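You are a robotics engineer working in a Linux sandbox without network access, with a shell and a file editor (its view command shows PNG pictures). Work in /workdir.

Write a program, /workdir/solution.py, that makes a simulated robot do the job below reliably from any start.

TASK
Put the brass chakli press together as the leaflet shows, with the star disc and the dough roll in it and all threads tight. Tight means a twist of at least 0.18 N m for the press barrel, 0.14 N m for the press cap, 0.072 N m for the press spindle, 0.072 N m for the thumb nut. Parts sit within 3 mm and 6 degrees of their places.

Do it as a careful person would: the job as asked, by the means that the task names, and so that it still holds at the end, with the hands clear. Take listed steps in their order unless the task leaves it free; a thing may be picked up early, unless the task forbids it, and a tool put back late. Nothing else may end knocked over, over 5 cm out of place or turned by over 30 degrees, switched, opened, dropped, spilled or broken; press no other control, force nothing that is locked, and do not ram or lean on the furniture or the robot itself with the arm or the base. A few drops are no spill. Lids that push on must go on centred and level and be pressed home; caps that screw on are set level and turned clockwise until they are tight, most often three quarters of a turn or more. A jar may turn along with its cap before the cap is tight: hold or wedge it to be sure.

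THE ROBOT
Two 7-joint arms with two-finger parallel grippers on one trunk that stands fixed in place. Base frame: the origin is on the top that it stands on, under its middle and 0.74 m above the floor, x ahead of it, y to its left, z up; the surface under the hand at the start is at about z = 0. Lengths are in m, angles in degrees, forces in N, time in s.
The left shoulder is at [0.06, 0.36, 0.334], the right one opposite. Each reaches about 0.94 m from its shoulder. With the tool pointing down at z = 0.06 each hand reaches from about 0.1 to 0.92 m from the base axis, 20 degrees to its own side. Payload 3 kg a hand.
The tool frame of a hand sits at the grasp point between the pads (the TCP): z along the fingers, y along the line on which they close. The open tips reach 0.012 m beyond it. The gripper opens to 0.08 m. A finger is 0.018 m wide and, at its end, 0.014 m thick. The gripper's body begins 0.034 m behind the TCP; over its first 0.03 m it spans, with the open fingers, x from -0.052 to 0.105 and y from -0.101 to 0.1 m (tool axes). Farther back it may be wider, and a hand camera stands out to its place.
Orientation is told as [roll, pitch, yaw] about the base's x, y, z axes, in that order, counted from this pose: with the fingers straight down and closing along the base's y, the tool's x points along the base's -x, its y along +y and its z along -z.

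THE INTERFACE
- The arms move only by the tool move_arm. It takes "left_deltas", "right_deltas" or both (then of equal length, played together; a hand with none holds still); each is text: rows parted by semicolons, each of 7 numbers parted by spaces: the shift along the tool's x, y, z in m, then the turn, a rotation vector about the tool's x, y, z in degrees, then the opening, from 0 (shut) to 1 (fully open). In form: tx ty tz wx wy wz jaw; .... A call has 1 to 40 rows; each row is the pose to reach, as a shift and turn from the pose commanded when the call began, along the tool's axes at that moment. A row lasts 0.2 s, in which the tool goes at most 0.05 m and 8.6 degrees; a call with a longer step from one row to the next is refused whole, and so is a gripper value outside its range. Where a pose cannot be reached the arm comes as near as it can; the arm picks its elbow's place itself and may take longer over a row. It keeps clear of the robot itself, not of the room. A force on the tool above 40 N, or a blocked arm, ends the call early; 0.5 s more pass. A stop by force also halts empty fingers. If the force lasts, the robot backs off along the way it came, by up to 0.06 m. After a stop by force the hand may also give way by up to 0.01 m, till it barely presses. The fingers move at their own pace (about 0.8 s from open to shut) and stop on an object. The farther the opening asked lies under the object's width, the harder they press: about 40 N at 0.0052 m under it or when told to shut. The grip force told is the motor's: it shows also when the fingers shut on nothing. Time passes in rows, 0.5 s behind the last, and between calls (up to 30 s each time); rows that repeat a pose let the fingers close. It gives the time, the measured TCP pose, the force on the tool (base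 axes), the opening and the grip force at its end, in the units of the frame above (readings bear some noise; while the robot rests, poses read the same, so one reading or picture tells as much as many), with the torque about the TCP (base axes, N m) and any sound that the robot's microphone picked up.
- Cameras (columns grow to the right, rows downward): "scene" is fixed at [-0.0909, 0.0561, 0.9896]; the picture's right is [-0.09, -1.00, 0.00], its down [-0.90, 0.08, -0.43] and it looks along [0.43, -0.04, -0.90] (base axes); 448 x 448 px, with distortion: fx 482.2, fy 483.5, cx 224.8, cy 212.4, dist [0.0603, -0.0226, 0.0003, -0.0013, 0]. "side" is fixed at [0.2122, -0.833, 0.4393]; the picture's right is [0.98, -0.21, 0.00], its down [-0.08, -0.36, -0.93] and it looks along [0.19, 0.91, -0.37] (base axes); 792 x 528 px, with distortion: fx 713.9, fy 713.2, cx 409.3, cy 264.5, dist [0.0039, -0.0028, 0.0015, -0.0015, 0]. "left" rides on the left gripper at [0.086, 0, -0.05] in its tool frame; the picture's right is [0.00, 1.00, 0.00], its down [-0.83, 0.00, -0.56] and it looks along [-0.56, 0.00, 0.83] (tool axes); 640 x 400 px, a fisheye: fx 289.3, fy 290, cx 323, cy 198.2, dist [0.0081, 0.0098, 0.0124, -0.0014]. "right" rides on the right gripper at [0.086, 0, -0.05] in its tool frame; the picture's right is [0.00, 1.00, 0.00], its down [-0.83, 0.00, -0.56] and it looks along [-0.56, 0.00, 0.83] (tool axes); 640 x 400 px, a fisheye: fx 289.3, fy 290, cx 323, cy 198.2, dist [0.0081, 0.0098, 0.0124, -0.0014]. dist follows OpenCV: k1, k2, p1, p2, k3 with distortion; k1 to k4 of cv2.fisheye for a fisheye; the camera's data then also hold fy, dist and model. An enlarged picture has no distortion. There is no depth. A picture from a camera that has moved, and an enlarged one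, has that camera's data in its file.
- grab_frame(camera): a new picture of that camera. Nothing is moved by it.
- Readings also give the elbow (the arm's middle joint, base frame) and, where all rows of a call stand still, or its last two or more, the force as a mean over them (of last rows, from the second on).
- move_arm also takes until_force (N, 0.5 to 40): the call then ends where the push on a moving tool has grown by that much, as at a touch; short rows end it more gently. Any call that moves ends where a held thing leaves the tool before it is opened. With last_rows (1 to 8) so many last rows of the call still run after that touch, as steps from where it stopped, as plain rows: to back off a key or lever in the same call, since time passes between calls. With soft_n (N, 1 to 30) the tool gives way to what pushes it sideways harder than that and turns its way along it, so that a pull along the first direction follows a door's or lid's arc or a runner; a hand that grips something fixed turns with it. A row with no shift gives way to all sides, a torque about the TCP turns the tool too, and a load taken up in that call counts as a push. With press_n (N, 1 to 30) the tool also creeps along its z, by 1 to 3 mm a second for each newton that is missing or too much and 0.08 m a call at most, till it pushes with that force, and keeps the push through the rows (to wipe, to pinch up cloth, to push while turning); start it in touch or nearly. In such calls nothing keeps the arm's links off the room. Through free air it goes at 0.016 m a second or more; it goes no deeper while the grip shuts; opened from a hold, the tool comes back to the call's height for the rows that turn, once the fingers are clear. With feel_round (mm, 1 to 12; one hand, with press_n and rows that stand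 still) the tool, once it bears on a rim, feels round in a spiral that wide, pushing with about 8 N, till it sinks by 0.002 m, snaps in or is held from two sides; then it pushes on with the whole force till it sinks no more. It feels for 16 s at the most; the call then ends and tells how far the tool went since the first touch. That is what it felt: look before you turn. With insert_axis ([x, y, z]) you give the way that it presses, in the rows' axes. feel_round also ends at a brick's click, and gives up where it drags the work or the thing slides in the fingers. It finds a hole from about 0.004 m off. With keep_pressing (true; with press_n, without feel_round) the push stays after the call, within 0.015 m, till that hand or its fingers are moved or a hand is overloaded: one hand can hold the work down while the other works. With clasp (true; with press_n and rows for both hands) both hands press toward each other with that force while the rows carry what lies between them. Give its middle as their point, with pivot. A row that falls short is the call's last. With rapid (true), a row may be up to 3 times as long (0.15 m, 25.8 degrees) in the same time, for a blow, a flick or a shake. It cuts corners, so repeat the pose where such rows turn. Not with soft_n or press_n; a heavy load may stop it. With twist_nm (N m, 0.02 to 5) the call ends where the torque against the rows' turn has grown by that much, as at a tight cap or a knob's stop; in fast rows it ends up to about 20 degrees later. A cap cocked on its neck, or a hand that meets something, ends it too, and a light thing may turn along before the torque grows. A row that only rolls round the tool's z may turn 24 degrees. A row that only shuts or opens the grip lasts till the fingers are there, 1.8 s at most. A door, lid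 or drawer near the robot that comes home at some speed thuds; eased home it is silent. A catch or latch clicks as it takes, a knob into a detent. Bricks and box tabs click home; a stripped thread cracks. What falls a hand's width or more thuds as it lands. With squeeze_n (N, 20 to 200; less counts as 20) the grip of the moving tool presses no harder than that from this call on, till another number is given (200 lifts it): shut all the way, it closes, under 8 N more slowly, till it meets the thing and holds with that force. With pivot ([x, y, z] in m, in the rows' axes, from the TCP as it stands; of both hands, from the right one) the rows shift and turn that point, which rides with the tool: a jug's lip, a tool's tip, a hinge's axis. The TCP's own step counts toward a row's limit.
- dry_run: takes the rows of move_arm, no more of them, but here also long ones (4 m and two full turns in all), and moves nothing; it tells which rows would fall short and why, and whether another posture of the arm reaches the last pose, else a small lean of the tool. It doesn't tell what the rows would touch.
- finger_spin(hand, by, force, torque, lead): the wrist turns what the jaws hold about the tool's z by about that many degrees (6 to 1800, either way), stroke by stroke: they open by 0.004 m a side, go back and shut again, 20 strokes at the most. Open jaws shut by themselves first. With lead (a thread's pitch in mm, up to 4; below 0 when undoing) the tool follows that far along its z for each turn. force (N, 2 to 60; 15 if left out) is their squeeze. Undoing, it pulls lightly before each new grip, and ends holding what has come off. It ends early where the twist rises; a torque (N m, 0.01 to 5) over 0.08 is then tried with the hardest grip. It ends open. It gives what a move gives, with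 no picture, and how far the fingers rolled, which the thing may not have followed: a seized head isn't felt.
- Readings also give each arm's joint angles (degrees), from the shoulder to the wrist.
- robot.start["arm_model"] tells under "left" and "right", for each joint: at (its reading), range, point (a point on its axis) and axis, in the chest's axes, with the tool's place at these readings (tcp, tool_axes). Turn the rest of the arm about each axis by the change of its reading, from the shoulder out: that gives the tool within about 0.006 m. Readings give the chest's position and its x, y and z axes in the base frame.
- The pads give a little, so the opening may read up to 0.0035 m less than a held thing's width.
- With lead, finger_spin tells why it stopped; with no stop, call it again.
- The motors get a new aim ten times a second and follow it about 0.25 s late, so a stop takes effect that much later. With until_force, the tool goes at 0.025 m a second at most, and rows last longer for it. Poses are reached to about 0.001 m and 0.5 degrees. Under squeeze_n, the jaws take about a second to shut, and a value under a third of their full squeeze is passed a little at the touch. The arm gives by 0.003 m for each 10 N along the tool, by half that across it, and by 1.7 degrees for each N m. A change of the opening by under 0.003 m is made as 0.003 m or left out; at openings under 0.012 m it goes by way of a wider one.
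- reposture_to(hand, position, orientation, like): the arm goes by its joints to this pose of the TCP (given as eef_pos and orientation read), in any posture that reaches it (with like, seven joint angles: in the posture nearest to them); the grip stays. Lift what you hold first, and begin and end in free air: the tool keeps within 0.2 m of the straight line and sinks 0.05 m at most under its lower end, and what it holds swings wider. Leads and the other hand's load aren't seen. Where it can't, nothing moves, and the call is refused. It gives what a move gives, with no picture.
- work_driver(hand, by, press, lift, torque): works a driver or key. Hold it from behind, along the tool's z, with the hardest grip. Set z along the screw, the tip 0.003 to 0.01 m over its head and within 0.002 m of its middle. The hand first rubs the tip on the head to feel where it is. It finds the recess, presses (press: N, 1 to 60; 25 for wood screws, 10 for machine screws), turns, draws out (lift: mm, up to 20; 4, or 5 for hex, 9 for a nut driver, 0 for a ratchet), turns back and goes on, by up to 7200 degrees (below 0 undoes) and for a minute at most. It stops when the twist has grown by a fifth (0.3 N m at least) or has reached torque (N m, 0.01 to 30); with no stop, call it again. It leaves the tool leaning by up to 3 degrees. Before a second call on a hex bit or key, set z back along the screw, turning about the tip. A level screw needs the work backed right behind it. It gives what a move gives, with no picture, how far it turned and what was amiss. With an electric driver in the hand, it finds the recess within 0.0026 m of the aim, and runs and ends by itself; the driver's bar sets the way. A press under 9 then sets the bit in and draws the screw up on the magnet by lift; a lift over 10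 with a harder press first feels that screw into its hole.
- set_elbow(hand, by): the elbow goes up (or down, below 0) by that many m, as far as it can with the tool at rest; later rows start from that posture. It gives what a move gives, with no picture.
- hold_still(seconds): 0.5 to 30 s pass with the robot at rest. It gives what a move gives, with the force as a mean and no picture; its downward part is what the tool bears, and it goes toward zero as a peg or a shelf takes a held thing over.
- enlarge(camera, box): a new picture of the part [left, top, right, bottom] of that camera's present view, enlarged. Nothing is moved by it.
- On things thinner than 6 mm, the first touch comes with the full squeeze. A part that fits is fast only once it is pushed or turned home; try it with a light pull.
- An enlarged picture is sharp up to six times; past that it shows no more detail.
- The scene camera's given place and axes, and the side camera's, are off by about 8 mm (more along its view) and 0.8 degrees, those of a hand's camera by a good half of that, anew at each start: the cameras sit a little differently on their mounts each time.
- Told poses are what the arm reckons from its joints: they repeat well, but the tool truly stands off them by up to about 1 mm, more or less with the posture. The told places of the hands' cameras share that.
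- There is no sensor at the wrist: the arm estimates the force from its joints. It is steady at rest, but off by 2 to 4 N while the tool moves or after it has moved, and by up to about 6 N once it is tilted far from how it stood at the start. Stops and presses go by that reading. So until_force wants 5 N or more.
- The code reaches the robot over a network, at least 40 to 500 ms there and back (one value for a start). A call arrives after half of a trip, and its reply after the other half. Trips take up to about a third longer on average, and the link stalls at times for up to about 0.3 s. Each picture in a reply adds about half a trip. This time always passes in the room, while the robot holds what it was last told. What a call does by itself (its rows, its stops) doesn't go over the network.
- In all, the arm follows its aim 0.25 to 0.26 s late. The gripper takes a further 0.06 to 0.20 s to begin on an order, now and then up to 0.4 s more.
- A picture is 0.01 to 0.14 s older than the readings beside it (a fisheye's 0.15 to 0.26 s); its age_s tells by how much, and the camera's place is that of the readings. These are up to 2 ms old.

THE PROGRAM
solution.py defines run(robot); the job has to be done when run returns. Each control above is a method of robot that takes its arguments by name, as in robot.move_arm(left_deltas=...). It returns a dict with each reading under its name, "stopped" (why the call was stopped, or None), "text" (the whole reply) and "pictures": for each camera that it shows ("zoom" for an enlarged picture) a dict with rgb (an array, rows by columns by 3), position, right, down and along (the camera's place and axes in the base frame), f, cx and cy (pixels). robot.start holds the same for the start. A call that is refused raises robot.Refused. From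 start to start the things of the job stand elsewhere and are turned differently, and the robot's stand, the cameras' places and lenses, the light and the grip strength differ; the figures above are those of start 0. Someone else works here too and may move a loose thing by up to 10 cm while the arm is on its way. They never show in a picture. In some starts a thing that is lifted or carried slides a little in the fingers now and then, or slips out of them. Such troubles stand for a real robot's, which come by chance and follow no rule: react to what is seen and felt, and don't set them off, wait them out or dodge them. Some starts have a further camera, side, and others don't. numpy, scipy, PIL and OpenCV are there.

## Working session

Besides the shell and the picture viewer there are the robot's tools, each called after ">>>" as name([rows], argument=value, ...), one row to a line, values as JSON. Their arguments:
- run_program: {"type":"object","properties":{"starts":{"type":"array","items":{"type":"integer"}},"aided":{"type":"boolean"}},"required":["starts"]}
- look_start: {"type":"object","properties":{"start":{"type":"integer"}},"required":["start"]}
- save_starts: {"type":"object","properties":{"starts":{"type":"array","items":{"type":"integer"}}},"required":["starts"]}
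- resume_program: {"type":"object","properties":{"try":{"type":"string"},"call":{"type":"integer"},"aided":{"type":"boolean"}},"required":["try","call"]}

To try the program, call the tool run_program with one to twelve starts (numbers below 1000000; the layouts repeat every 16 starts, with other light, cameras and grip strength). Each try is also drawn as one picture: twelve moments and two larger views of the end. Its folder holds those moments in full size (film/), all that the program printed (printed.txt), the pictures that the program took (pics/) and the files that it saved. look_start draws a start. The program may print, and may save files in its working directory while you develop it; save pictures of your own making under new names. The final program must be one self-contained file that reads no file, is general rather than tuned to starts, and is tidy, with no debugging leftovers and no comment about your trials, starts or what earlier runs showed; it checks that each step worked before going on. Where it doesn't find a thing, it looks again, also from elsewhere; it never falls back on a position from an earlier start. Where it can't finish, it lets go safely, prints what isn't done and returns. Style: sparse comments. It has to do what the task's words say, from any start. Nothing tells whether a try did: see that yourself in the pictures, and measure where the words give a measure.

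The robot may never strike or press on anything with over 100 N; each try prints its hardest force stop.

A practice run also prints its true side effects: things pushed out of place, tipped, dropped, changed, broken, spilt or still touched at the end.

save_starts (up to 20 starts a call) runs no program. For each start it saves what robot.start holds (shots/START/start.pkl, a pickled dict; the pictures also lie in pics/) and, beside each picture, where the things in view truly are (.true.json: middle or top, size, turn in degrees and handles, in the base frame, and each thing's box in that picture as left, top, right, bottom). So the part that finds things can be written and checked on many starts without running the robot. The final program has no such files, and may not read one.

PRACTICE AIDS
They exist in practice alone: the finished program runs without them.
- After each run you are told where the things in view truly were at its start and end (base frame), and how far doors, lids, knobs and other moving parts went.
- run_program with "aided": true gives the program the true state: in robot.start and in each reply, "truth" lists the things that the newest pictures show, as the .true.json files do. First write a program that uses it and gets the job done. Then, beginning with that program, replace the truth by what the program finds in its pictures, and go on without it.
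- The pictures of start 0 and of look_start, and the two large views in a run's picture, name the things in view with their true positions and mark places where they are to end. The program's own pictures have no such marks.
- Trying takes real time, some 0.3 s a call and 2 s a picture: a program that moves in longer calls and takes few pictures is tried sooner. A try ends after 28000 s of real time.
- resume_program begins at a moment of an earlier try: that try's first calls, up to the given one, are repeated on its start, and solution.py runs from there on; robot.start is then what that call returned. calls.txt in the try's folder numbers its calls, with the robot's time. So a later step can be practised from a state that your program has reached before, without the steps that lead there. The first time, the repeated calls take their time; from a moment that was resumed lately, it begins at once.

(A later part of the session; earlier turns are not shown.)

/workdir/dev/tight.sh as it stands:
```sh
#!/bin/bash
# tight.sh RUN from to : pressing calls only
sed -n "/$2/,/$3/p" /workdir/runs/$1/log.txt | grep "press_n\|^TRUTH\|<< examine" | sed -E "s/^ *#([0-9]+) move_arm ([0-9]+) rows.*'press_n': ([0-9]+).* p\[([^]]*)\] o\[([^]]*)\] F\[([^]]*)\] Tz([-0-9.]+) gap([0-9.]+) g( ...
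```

```bash
cd /workdir; dev/tight.sh 056_start12 "CHECKPOINT star" "CHECKPOINT cap" | cut -c1-200 | head -110
```

```text
TRUTH ring [285, 30] t0 z[0, 14] | star disc [285, 31] t0 z[3, 5] | dough roll [279, 235] t0 z[8, 58] | piston [229, 332] t0 z[8, 41] | barrel [387, -121] t90 z[8, 58] | cap [245, -130] t0 z[8, 35] | 
171 r32 P13 p 0.2848, 0.0306, 0.0893 o -0.3, 0.8, -23.1 F -0.6, 0.4, 9.8 T -0.02 0.0495 g44.9
177 r14 P13 p 0.2836, 0.031, 0.0874 o 0.0, -0.1, -17.9 F -2.2, 0.1, 12.9 T -0.03 0.0493 g45.3
183 r12 P13 p 0.2848, 0.0314, 0.086 o -0.1, 0.2, 29.7 F 1.8, 0.1, 13.0 T -0.20 0.0499 g44.3
198 r2 P12 p 0.2853, 0.0313, 0.0857 o 0.1, -0.1, -142.4 F -3.7, -4.8, 15.1 T -0.12 0.0491 g45.3
199 r4 P23 p 0.2855, 0.0312, 0.0856 o 0.1, 0.0, -172.5 F -0.3, -1.8, 23.2 T 0.06 0.0491 g45.2
200 r4 P23 p 0.2847, 0.0314, 0.0854 o 0.0, -0.1, 158.1 F 0.0, -2.0, 25.1 T -0.15 0.0491 g45.2
201 r4 P23 p 0.2849, 0.0322, 0.0854 o -0.1, 0.1, 127.9 F -1.0, 2.4, 24.0 T -0.23 0.0491 g44.8
202 r4 P23 p 0.2847, 0.0318, 0.0846 o -0.1, 0.2, 97.9 F 0.0, 2.0, 18.7 T -0.29 0.0491 g44.8
203 r4 P23 p 0.2849, 0.031, 0.0843 o -0.2, 0.2, 68.1 F 2.3, -1.8, 21.4 T -0.14 0.0491 g44.2
204 r4 P23 p 0.2847, 0.0313, 0.0838 o 0.0, 0.1, 38.1 F -0.9, -0.8, 26.3 T -0.09 0.0491 g44.9
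205 r4 P23 p 0.2843, 0.0316, 0.0829 o 0.0, -0.1, 7.8 F 0.6, 3.1, 15.8 T -0.20 0.0491 g44.7
206 r4 P23 p 0.2841, 0.031, 0.0824 o 0.0, -0.1, -21.9 F 4.2, 3.3, 15.5 T -0.03 0.0491 g44.9
212 r2 P12 p 0.284, 0.0314, 0.0867 o 0.0, 0.2, -147.5 F -4.0, -8.7, 21.3 T -0.12 0.0499 g45.0
213 r4 P23 p 0.2848, 0.0325, 0.086 o -0.2, 0.1, -177.4 F -1.9, 1.0, 20.8 T -0.10 0.0499 g44.7
214 r4 P23 p 0.2838, 0.0327, 0.0839 o 0.0, -0.3, 154.5 F 0.3, -0.3, 0.1 T -0.11 0.0493 g41.5
220 r2 P12 p 0.2844, 0.0333, 0.0865 o 0.2, -0.2, -138.5 F -0.7, -1.4, 10.7 T -0.09 0.0493 g44.7
221 r4 P23 p 0.285, 0.0342, 0.0858 o 0.0, 0.4, -168.3 F -2.9, -2.0, 21.3 T -0.10 0.0491 g44.5
222 r4 P23 p 0.2843, 0.0333, 0.0844 o -0.1, 0.5, 161.4 F 2.1, 0.0, 17.1 T -0.03 0.0491 g44.6
223 r4 P23 p 0.2842, 0.0329, 0.0834 o 0.0, 0.2, 131.6 F -1.6, -4.0, 21.4 T -0.09 0.0491 g44.1
224 r4 P23 p 0.2848, 0.0336, 0.0827 o 0.0, 0.1, 101.7 F 0.2, 1.4, 22.1 T -0.05 0.0491 g43.8
225 r4 P23 p 0.284, 0.0333, 0.082 o 0.0, 0.3, 71.7 F -2.6, 2.0, 19.7 T -0.19 0.0491 g44.7
231 r2 P12 p 0.2842, 0.0336, 0.0861 o 0.0, -0.3, -144.2 F -4.9, -4.3, 16.8 T 0.08 0.0499 g45.5
232 r4 P23 p 0.2851, 0.0344, 0.085 o -0.2, -0.2, -173.8 F -1.4, -3.1, 23.1 T -0.30 0.0499 g45.4
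233 r4 P23 p 0.2844, 0.0343, 0.0836 o 0.0, -0.5, 156.0 F 0.1, 2.4, 16.9 T -0.21 0.0495 g42.1
234 r4 P23 p 0.2845, 0.0347, 0.0826 o 0.0, -0.5, 126.0 F -2.7, -0.8, 24.6 T -0.17 0.0491 g40.7
235 r4 P23 p 0.2841, 0.0337, 0.0818 o -0.1, 0.0, 96.3 F -2.2, -0.3, 22.2 T 0.01 0.0491 g40.9
241 r2 P12 p 0.2845, 0.0338, 0.0861 o -0.1, -0.2, -144.3 F -0.8, -2.5, 10.5 T -0.12 0.0497 g44.9
242 r4 P23 p 0.2858, 0.0346, 0.0853 o -0.1, -0.1, -174.2 F 0.1, 1.0, 21.9 T -0.23 0.0495 g44.2
243 r4 P23 p 0.2846, 0.0347, 0.0833 o 0.0, 0.0, 156.0 F -0.7, -1.3, 20.6 T -0.13 0.0491 g41.3
244 r4 P23 p 0.2847, 0.0348, 0.0828 o -0.1, 0.2, 125.7 F -2.0, 0.9, 23.2 T -0.27 0.0491 g41.6
245 r4 P23 p 0.2844, 0.0344, 0.0823 o -0.1, 0.3, 95.9 F 2.6, -1.1, 23.4 T -0.18 0.0491 g41.0
246 r4 P23 p 0.2841, 0.0347, 0.0809 o -0.1, 0.4, 65.9 F 1.2, 1.9, 18.5 T -0.11 0.0491 g41.2
252 r2 P12 p 0.2837, 0.0351, 0.086 o 0.0, -0.2, -147.2 F -0.4, -5.4, 13.1 T -0.07 0.0499 g45.7
253 r4 P23 p 0.2841, 0.036, 0.0855 o -0.1, -0.1, -177.0 F 0.9, 3.4, 20.1 T -0.01 0.0499 g44.8
254 r4 P23 p 0.284, 0.0358, 0.0848 o 0.0, -0.3, 152.9 F -2.7, 0.3, 21.6 T -0.26 0.0499 g45.4
255 r4 P23 p 0.2849, 0.0359, 0.0835 o 0.0, -0.4, 122.7 F -2.3, 0.3, 22.2 T -0.20 0.0499 g44.7
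256 r4 P23 p 0.284, 0.0365, 0.0827 o -0.1, -0.3, 92.8 F -3.2, 2.3, 24.8 T -0.08 0.0497 g43.4
257 r4 P23 p 0.2836, 0.0354, 0.0808 o -0.1, 0.2, 63.0 F -1.8, 1.7, 14.0 T 0.03 0.0491 g40.5
263 r2 P12 p 0.2838, 0.0349, 0.0859 o 0.1, -0.1, -148.1 F -3.3, -4.2, 14.4 T 0.00 0.0499 g44.6
264 r4 P23 p 0.2848, 0.0358, 0.0851 o 0.0, 0.1, -178.1 F 2.6, 1.3, 18.9 T -0.15 0.0499 g45.1
265 r4 P23 p 0.2845, 0.0356, 0.0843 o -0.2, 0.1, 152.1 F 0.8, 4.3, 17.7 T -0.04 0.0499 g44.6
266 r4 P23 p 0.2836, 0.0349, 0.0832 o -0.1, -0.1, 122.3 F -2.3, -6.0, 29.1 T -0.43 0.0499 g45.2
267 r4 P23 p 0.2837, 0.034, 0.0821 o -0.2, 0.1, 91.9 F -2.3, -2.7, 22.8 T -0.03 0.0499 g44.5
268 r4 P23 p 0.2836, 0.0344, 0.082 o -0.2, 0.1, 62.1 F -1.1, -0.5, 21.0 T -0.19 0.0497 g44.3
269 r4 P23 p 0.2838, 0.0342, 0.0811 o -0.2, 0.1, 32.2 F 3.2, 2.7, 16.3 T -0.19 0.0495 g42.9
<< examine 0.4s barrel     foot [284.2  34.8   5.1] lean 0.0 axis [-0.  0.  1.] head 2.7 q 0.85
TRUTH ring [284, 34] t0 z[0, 14] | star disc [283, 34] t0 z[3, 5] | dough roll [279, 235] t0 z[8, 58] | piston [229, 332] t0 z[8, 41] | barrel [284, 34] t0 z[5, 95] | cap [245, -130] t0 z[8, 35] | spi
<< examine 0.3s dough roll foot [283.9  34.8   3. ] lean 0.0 axis [0. 0. 1.] head 0.0 q 0.59
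TRUTH ring [284, 34] t0 z[0, 14] | star disc [283, 34] t0 z[3, 5] | dough roll [284, 34] t0 z[5, 55] | piston [229, 332] t0 z[8, 41] | barrel [284, 34] t0 z[5, 95] | cap [245, -130] t0 z[8, 35] | spin
<< examine 0.3s piston     foot [283.8  35.   56.1] lean 0.0 axis [0. 0. 1.] head 0.0 q 0.44
TRUTH ring [284, 34] t0 z[0, 14] | star disc [283, 34] t0 z[3, 5] | dough roll [284, 34] t0 z[5, 55] | piston [284, 35] t0 z[55, 88] | barrel [284, 34] t0 z[5, 95] | cap [245, -130] t0 z[8, 35] | spin
433 r32 P12 p 0.283, 0.0345, 0.1133 o 0.0, 0.9, 134.0 F 0.7, -0.6, 11.9 T -0.10 0.0211 g44.9
439 r14 P12 p 0.2825, 0.0348, 0.1124 o -0.2, 0.6, 141.0 F 1.0, 3.2, 14.9 T 0.10 0.0207 g44.9
445 r12 P12 p 0.2795, 0.0376, 0.1125 o -0.1, -0.1, -166.1 F 0.3, -3.2, 7.9 T 0.02 0.0211 g45.1
460 r2 P15 p 0.279, 0.0376, 0.1125 o -0.2, 0.0, -1.2 F -5.1, 5.0, 23.6 T 0.01 0.0213 g45.1
461 r4 P29 p 0.279, 0.0377, 0.1122 o 0.0, -0.3, -31.3 F -0.8, 5.0, 30.6 T 0.00 0.0213 g45.4
462 r4 P29 p 0.2791, 0.0379, 0.112 o 0.0, -0.1, -60.9 F -1.8, -0.1, 30.3 T -0.12 0.0213 g45.3
463 r4 P29 p 0.2793, 0.0379, 0.112 o 0.1, 0.0, -91.0 F 2.0, 0.2, 27.7 T -0.04 0.0209 g44.8
464 r4 P29 p 0.2798, 0.038, 0.1118 o 0.0, -0.2, -120.4 F -1.9, 0.0, 30.5 T -0.23 0.0207 g44.8
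465 r4 P29 p 0.2794, 0.0381, 0.1118 o 0.0, -0.2, -150.4 F -2.4, 2.3, 28.2 T -0.22 0.0207 g44.8
466 r4 P29 p 0.2792, 0.0378, 0.1118 o 0.0, -0.1, -179.9 F -2.3, 1.4, 30.5 T -0.25 0.0207 g45.0
467 r4 P29 p 0.2793, 0.0381, 0.1118 o 0.0, 0.0, 150.3 F -1.7, 1.1, 29.9 T -0.39 0.0207 g45.2
468 r4 P29 p 0.279, 0.0376, 0.1118 o 0.0, 0.1, 120.5 F 0.2, 0.0, 28.0 T -0.33 0.0207 g45.3
474 r2 P15 p 0.2795, 0.0377, 0.1112 o 0.0, -0.3, 11.4 F -0.3, 8.7, 21.0 T 0.04 0.0207 g45.1
475 r4 P29 p 0.2795, 0.038, 0.1102 o 0.0, -0.3, -18.0 F -2.1, 2.2, 29.5 T -0.29 0.0207 g45.4
476 r4 P29 p 0.2796, 0.0378, 0.1102 o 0.0, -0.1, -47.8 F -0.6, 1.0, 28.7 T -0.20 0.0207 g45.4
477 r4 P29 p 0.2793, 0.038, 0.1101 o 0.0, -0.1, -77.8 F -0.8, 2.2, 26.5 T -0.13 0.0207 g44.7
478 r4 P29 p 0.2791, 0.0384, 0.1101 o 0.0, 0.0, -107.2 F -1.3, -0.8, 29.6 T -0.01 0.0207 g45.2
479 r4 P29 p 0.2792, 0.0384, 0.1101 o -0.1, 0.1, -137.0 F -1.6, -0.4, 29.1 T -0.40 0.0207 g44.4
480 r4 P29 p 0.2791, 0.0385, 0.1101 o -0.1, 0.0, -166.6 F -2.4, 1.0, 33.4 T -0.23 0.0209 g45.2
481 r4 P29 p 0.2784, 0.0391, 0.1099 o -0.1, -0.1, 163.5 F -2.8, 2.6, 29.1 T -0.09 0.0209 g45.1
482 r4 P29 p 0.2775, 0.0398, 0.11 o 0.0, -0.1, 133.6 F -2.6, 0.6, 27.7 T -0.13 0.0207 g45.4
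<< examine 0.5s cap        foot [278.   39.4  84.9] lean 0.0 axis [-0. -0.  1.] head -1.2 q 0.95
```

```bash
cd /workdir && ls && wc -l src/*.py && ls runs | tail -20
```

```text
__pycache__
dev
pics
runs
shots
solution.py
src
start0
    99 src/a_geom.py
   107 src/b_arm.py
   215 src/c_hand.py
   136 src/d_shapes.py
   302 src/e_vision.py
   186 src/f_find.py
   211 src/g_motion.py
   256 src/h_grips.py
   321 src/i_job.py
   372 src/j_build.py
  2205 total
048_start4
048_start9
049_start9
050_start9
051_start1
052_start1
053_start11
053_start4
053_start5
053_start9
054_start4
054_start5
055_start10
055_start2
055_start7
055_start8
056_start10
056_start12
056_start6
056_start7
```

```bash
cd /workdir && cat src/j_build.py
```

```text
# ---------------------------------------------------------------- building the press

@dataclass
class Step:
    """One picture of the leaflet.

    seat and entry are the heights of the part's foot over the ring's, at home and where it first bears;
    a part with no entry falls into place. push presses a thread while it runs and, at most, while it is
    tightened; on a smooth part the fingers bear only some share of their squeeze as a push.
    """
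    shape: Shape
    seat: float
    entry: float = 0.0
    pitch: float = 0.0
    push: tuple = ()
    share: float = np.inf


STEPS = (
    Step(DISC, 3 * MM),
    Step(BARREL, 5 * MM, 9 * MM, 2 * MM, (13, 23), 0.52),
    Step(DOUGH, 5 * MM),
    Step(PISTON, 54.6 * MM),
    Step(CAP, 85 * MM, 89 * MM, 2 * MM, (12, 29)),
    Step(SPINDLE, 88 * MM, 108 * MM, 5 * MM, (8, 18)),
    Step(CRANK, 170 * MM, 182 * MM),
    Step(NUT, 182.6 * MM, 188.6 * MM, 1 * MM, (6, 15), 0.46),
)
STROKE = 240
NEARLY_HOME = 50
TIPS = 12.7 * MM
WIDE, CLEAR = 0.026, 0.026
ATTEMPTS = 12
STILL = np.eye(4)


def clockwise(degrees):
    """Rows that wait for a push to build up and then roll the tool."""
    return [STILL] * 2 + [turn(EZ, a) for a in np.linspace(0, degrees, int(np.ceil(degrees / 20)) + 1)[1:]]


class Builder(Porter):
    """Puts the parts together."""

    def axis(self, height=0.0):
        return self.room.press[0].where[:3, 3] + (0, 0, height)

    def foot(self, thing):
        return thing.where[2, 3] - self.axis()[2]

    def holding(self, hand, height, yaw):
        """The tool pose that holds the load upright on the axis of the press."""
        local = inverse(hand.load.where)
        return pose(self.axis(height)) @ turn(EZ, yaw - heading(local @ pose(axes=TOOL_DOWN))) @ local

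    def lower(self, hand, height, force=6.0):
        return hand.creep(self.holding(hand, height, hand.yaw), force)

    def work_points(self, hand):
        press = self.press_top()
        return np.vstack([press.points[press.points[:, 2] > press.top - 0.04], hand.held.points])[::5]

    def aim(self, hand):
        """Brings the load over the press and measures both."""
        load = hand.load
        depth = load.points[:, 2].max() - LENS[2, 3]
        radius = norm(load.shape.points[:, :2][load.shape.points[:, 2] < 0.02]).max() if load.shape.turned else 0.012
        rise = np.clip(depth * ((LENS[0, 3] + 0.033) / (LENS[0, 3] - radius) - 1), 0.04, 0.11)
        height = self.press_top().shape.height + rise
        postures = self.room.circle(hand, [self.holding(hand, height, yaw) for yaw in range(0, 360, 20)], 120)
        if postures is None:
            raise Trouble(f"the {hand.name} hand cannot get over the press")
        views = self.views_from(hand, postures, lambda: self.work_points(hand), 0.012)
        self.measure_load(hand, views)
        self.locate_press(views)

    def wind_for(self, hand, low, windings):
        """Rolls the wrist to the first of some windings at which the hand has room at a low pose."""
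        tools = [low @ turn(EZ, winding - hand.winding) for winding in windings]
        near = self.room.tool_clearance(tools, hand.opening + 0.012, skip=[t.shape for t in self.room.press])
        if near.max() < 0.002:
            raise Trouble("there is no room for the hand over the press")
        self.room.travel(hand, hand.wound(windings[np.argmax(np.minimum(near, 0.01))]))

    def come_down(self, hand, step):
        """Lowers the load to just over the press, and looks whether both are still as they were."""
        press = self.press_top()
        windings = [-115] if step.entry else sorted(range(-120, 121, 15), key=lambda w: abs(w - hand.winding))
        height = press.shape.height + 5 * MM
        self.wind_for(hand, self.holding(hand, step.entry or height, hand.yaw), windings)
        if self.lower(hand, height + 3 * MM, 8.0):
            raise Trouble(f"the {step.shape.name} met something over the press")
        hand.rest()
        view = self.room.look(hand, np.vstack([press.points[::5], hand.held.points[::5]]), 0.008)
        seen = fit(press, [view], FINE, (0.002, 0.05))
        if seen.quality < 0.25 or norm(seen.middle - press.middle) > 0.003:
            raise Trouble("the press is not where it was")
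        self.measure_load(hand, [view], 0.12)
        self.lower(hand, height - 2 * MM)

    def drop_in(self, hand, step):
        """Lets the part go with the fingertips just over the rim."""
        height = self.press_top().shape.height + TIPS + 1 * MM - hand.load.where[2, 3]
        if self.lower(hand, height, 5.0):
            if self.foot(hand.held) > height + 4 * MM:
                raise Trouble(f"the {step.shape.name} does not go in")
            hand.step(shift(z=-1.5 * MM))
        hand.release(0.008, CLEAR)

    def set_on(self, hand, step):
        """Sets the part on the start of its thread, feeling round for it if it lands on the rim."""
        limit = step.entry + 2.2 * MM
        self.lower(hand, step.entry - 4 * MM)
        if self.foot(hand.held) > limit:
            hand.rest()
            self.measure_load(hand, [self.room.look(hand, hand.held.points[::5], 0.008)], 0.12)
        if self.foot(hand.held) > limit:
            hand.rows([STILL] * 3, press_n=8, feel_round=3)
        if self.foot(hand.held) > limit:
            raise Trouble(f"the {step.shape.name} does not find its thread")

    def slip_on(self, hand, step):
        """Turns the crank under a light push till it finds the square, then rocks it home."""
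        self.lower(hand, step.entry - 5 * MM, 5.0)
        for _ in range(9):
            if self.foot(hand.held) < step.entry - 3 * MM:
                break
            hand.strain([turn(EZ, a) for a in np.arange(0, 21, 2.5)], 5)
        else:
            raise Trouble("the crank does not find the square")
        for _ in range(5):
            before = self.foot(hand.held)
            hand.strain([turn(EZ, a) for a in (0, -1.5, -3, -4, -3, -1.5, 0, 1, 0, -1, -1)], 9)
            if self.foot(hand.held) > before - 0.4 * MM:
                break
        hand.release(0.012, CLEAR)

    def start_thread(self, hand, step):
        """The first stroke goes round the axis of the press, wherever the part sits in the fingers."""
        axis, tool, hand.load = pose(self.axis()), hand.tool, None
        arc = [inverse(tool) @ axis @ turn(EZ, -a) @ inverse(axis) @ tool for a in range(8, STROKE + 1, 8)]
        hand.strain([STILL] * 2 + arc, step.push[0])
        hand.release(WIDE, CLEAR)

    def wind_back(self, hand):
        hand.roll(-STROKE / 2 - hand.winding, 22.0)

    def recentre(self, place):
        self.place_press(shift(*place[:2], self.axis()[2]) @ turn(EZ, heading(self.room.press[0].where)))

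    @contextlib.contextmanager
    def fresh_hold(self, hand, step, rise):
        """Holds the part for one stroke, so much higher than it is held when it is home.

        The wrist rolls back above the part: a finger that brushed it meanwhile would fling it out.
        """
        grip = WORKING_GRIPS[step.shape][0]
        self.wind_back(hand)
        low = pointing_down(self.axis(step.seat + rise + grip.where[2, 3]), hand.yaw)
        if hand.move(low, pace=0.005, until_force=10) and hand.tool[2, 3] > low[2, 3] + 5 * MM:
            raise Trouble(f"the hand met something on its way to the {step.shape.name}")
        hand.grasp(grip.width)
        yield
        self.recentre(hand.tool[:3, 3])
        hand.release(WIDE, CLEAR)

    def feel_twist(self, hand, push):
        """One stroke in short steps, cut short by a slide or a jolt; gives the twists that the wrist feels."""
        twists, lowest = [], hand.tool[2, 3] - 4 * MM
        with contextlib.suppress(Trouble):
            if push:
                hand.strain([STILL] * 2, 0.55 * push)
            while len(twists) < STROKE // 30 and hand.tool[2, 3] > lowest:
                hand.strain(clockwise(30), push) if push else hand.roll(30, 15.0)
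                twists.append(-hand.roll_torque)
        return twists

    def tighten(self, hand, step):
        """Turns on under a hard push till the wrist feels clearly more than its own friction.

        The push holds the ring on the table. Once the thread is home the whole press slips round, at about
        0.01 N m for each newton: well over the twist asked for, and too little to strip anything.
        The cap's twist goes through the barrel's thread as well.
        """
        self.wind_back(hand)
        hand.idle_twists += self.feel_twist(hand, 0)
        twists = []
        for _ in range(10):
            with self.fresh_hold(hand, step, 0.0):
                push = float(np.clip(step.share * hand.read("grip_force"), *step.push))
                twists += self.feel_twist(hand, push)
            if len(twists) >= 16 and np.mean(twists[-16:]) > np.mean(hand.idle_twists) + 0.0035 * push:
                return
        raise Trouble(f"the {step.shape.name} does not get tight")

    def screw(self, hand, step, left):
        """Screws home a part that stands on its thread with about so many degrees left."""
        while left > NEARLY_HOME + 20:
            degrees = min(STROKE, left - NEARLY_HOME)
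            with self.fresh_hold(hand, step, step.pitch * left / 360):
                hand.strain(clockwise(degrees), step.push[0])
            left -= degrees
        if step.shape is SPINDLE:
            # It has to meet the piston without a push, or it sinks into the dough and lifts the cap.
            with self.fresh_hold(hand, step, step.pitch * left / 360):
                hand.roll(STROKE / 2)
                hand.strain(clockwise(STROKE / 2), 2)
        self.tighten(hand, step)

    def centre_disc(self, hand):
        """Nudges a disc that lies on the ring's rim into the ring, from all sides."""
        for windings in ((-105, 75, -90, 90), (-15, 0, 15), (-60, 120), (30, 45)):
            low = pointing_down(self.axis(RING.height + TIPS), hand.yaw)
            hand.jaws(FULL_GAP)
            self.wind_for(hand, low, windings)
            hand.creep(pointing_down(low[:3, 3], hand.yaw), 5.0)
            hand.jaws(0.049)
            hand.jaws(FULL_GAP)
            hand.step(shift(z=-0.08))

    def examine(self, hand, step):
        """Looks at the press from above; gives the part if it stands square on it, at whatever height."""
        shape, press = step.shape, self.press_top()
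        part = Thing(shape, pose(self.axis(step.seat)))
        whole = Thing(stack([(press.shape, 0), (shape, step.seat)]), pose(self.axis()))
        self.room.things.append(part)
        try:
            views = self.close_views(hand, whole, 0.012 if shape.turned else 0.04)
        finally:
            self.room.things.remove(part)
        if shape is DISC:
            star = find_star(views, self.axis())
            return None if star is None else Thing(DISC, pose(star - (0, 0, DISC.height / 2)))
        if shape in (DOUGH, PISTON):
            heights = part.top + np.arange(-12, 12.1, 0.5) * MM
            rim, clarity = rim_height(views, self.axis(press.shape.height), 0.0195 if shape is DOUGH else 0.0065, heights)
            return Thing(shape, shift(z=rim - part.top) @ part.where, clarity) if clarity > 0.22 else None
        starts = [part.moved(shift(z=z)).spun(a) for z in np.arange(0, step.entry - step.seat + 1 * MM, 4 * MM)
                  for a in range(0, 360, 360 if shape.turned else 20)]
        part = best_fit(fit(t, views, CLOSING_IN[2:], (0.003, (0.05, 0.05, 10)), 0.15 * MM) for t in starts)
        return part if part.quality > 0.35 and norm((part.where[:3, 3] - self.axis())[:2]) < 0.005 else None

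    def put_on(self, step):
        """Fetches the part and works it into the press."""
        if self.busy.load is None:
            self.fetch(step.shape)
        hand = self.busy
        self.aim(hand)
        self.come_down(hand, step)
        if step.pitch:
            self.set_on(hand, step)
            self.start_thread(hand, step)
            self.screw(hand, step, 360 * (step.entry - step.seat) / step.pitch - STROKE)
        elif step.entry:
            self.slip_on(hand, step)
        else:
            self.drop_in(hand, step)

    def lift_off(self, hand):
        """Raises the load a little. If the press comes along, the load has caught its thread and is left there."""
        press, low = self.press_top(), hand.tool
        hand.move(shift(z=8 * MM) @ low, pace=0.004)
        hand.rest()
        view = self.room.look(hand, press.points[::5], 0.015)
        stayed, came = (fit(press.moved(shift(z=z)), [view], FINE[2:], (0.001, 1)).quality for z in (0, 7 * MM))
        if came > stayed:
            hand.creep(low)
            hand.load = None

    def back_off(self, hand):
        """Draws the hand back from whatever it is at; it keeps only what it carries."""
        if hand.load is not None and self.press_top().distance(hand.held.points).min() < 2 * MM:
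            self.lift_off(hand)
        back = float(np.clip(0.3 - hand.tool[2, 3], 0.0, 0.06))
        if hand.load is None:
            hand.release(0.012, back)
        else:
            hand.move(shift(z=back) @ hand.tool, pace=0.015)

    def at_home(self, step, part):
        leeway = 6 if step.shape is DOUGH else 1.3 if step.pitch else 2.2
        return part is not None and abs(self.foot(part) - step.seat) < leeway * MM

    def go_on_with(self, step):
        """Looks whether the part is on the press already, and finishes it there if it can."""
        hand = self.busy
        part = self.examine(hand, step)
        if part is not None and step.shape is DISC and not self.at_home(step, part):
            self.centre_disc(hand)
            return True
        if part is not None and step.pitch and self.foot(part) < step.entry + 1.5 * MM:
            grip = WORKING_GRIPS[step.shape][0]
            self.recentre(part.where[:3, 3])
            low = pointing_down(self.axis(self.foot(part) + grip.where[2, 3]), hand.yaw)
            hand.jaws(grip.width + WIDE)
            self.wind_for(hand, low, [-115])
            if hand.creep(pointing_down(low[:3, 3] + (0, 0, CLEAR), hand.yaw)):
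                raise Trouble(f"the hand met something on its way to the {step.shape.name}")
            self.screw(hand, step, 360 * max(0.0, self.foot(part) - step.seat) / step.pitch)
            return True
        if part is not None and step.entry and not self.at_home(step, part):
            self.note(part)
        return self.at_home(step, part)

    def recover(self, step):
        """Finds out afresh where things are; tells whether the part is now thought to be in place."""
        room, hand = self.room, self.busy
        self.back_off(hand)
        if hand.load is not None and hand.pick.rest is None and room.setbacks % 2:
            self.search_press(self.close_views(hand, self.press_top(), 0.12, 0.14))
            return False
        if hand.load is not None:
            self.put_away(hand)
        elif norm(hand.tool[:2, 3] - self.axis()[:2]) < 0.05 and self.go_on_with(step):
            return True
        views = self.survey(hand) + self.survey(hand.other)
        self.search_press(views)
        self.take_stock(views, LOOSE[LOOSE.index(step.shape):])
        return not any(t.shape is step.shape and t.quality > 0.6 for t in room.things) and self.go_on_with(step)

    def complete(self, step):
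        """Does one step of the leaflet, and makes sure of it."""
        room = self.room
        for room.setbacks in range(ATTEMPTS):
            try:
                if not (room.setbacks and self.recover(step)):
                    self.put_on(step)
                self.back_off(self.busy)
                part = self.examine(self.busy, step)
                if not self.at_home(step, part):
                    raise Trouble(f"the {step.shape.name} is not in its place")
                self.forget(step.shape)
                room.press.append(Thing(step.shape, pose(self.axis(step.seat))))
                self.place_press(pose(self.axis()) @ turn(EZ, heading(part.where)))
                return
            except Trouble as trouble:
                print(f"Setback: {trouble}.")
        raise Trouble(f"the {step.shape.name} could not be fitted")

    def begin(self):
        for self.room.setbacks in range(ATTEMPTS):
            try:
                return self.get_to_know()
            except Trouble as trouble:
                print(f"Setback: {trouble}.")
        raise Trouble("the parts could not be found")

    def finish(self):
        """Puts down whatever is still held and takes both hands away."""
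        for act in (self.back_off, self.put_away):
            for hand in self.hands:
                with contextlib.suppress(Trouble):
                    if hand.load is not None or act == self.back_off:
                        act(hand)
        for hand in (self.busy, self.busy.other):
            with contextlib.suppress(Trouble):
                self.room.drive(hand, PARKED)


def run(robot):
    builder, done = Builder(robot), 0
    try:
        builder.begin()
        for step in STEPS:
            builder.complete(step)
            done += 1
        print("The press is together and its threads are tight.")
    except Trouble as trouble:
        print(f"Stopped, as {trouble}. Not done: {', '.join(step.shape.name for step in STEPS[done:])}.")
    builder.finish()
```

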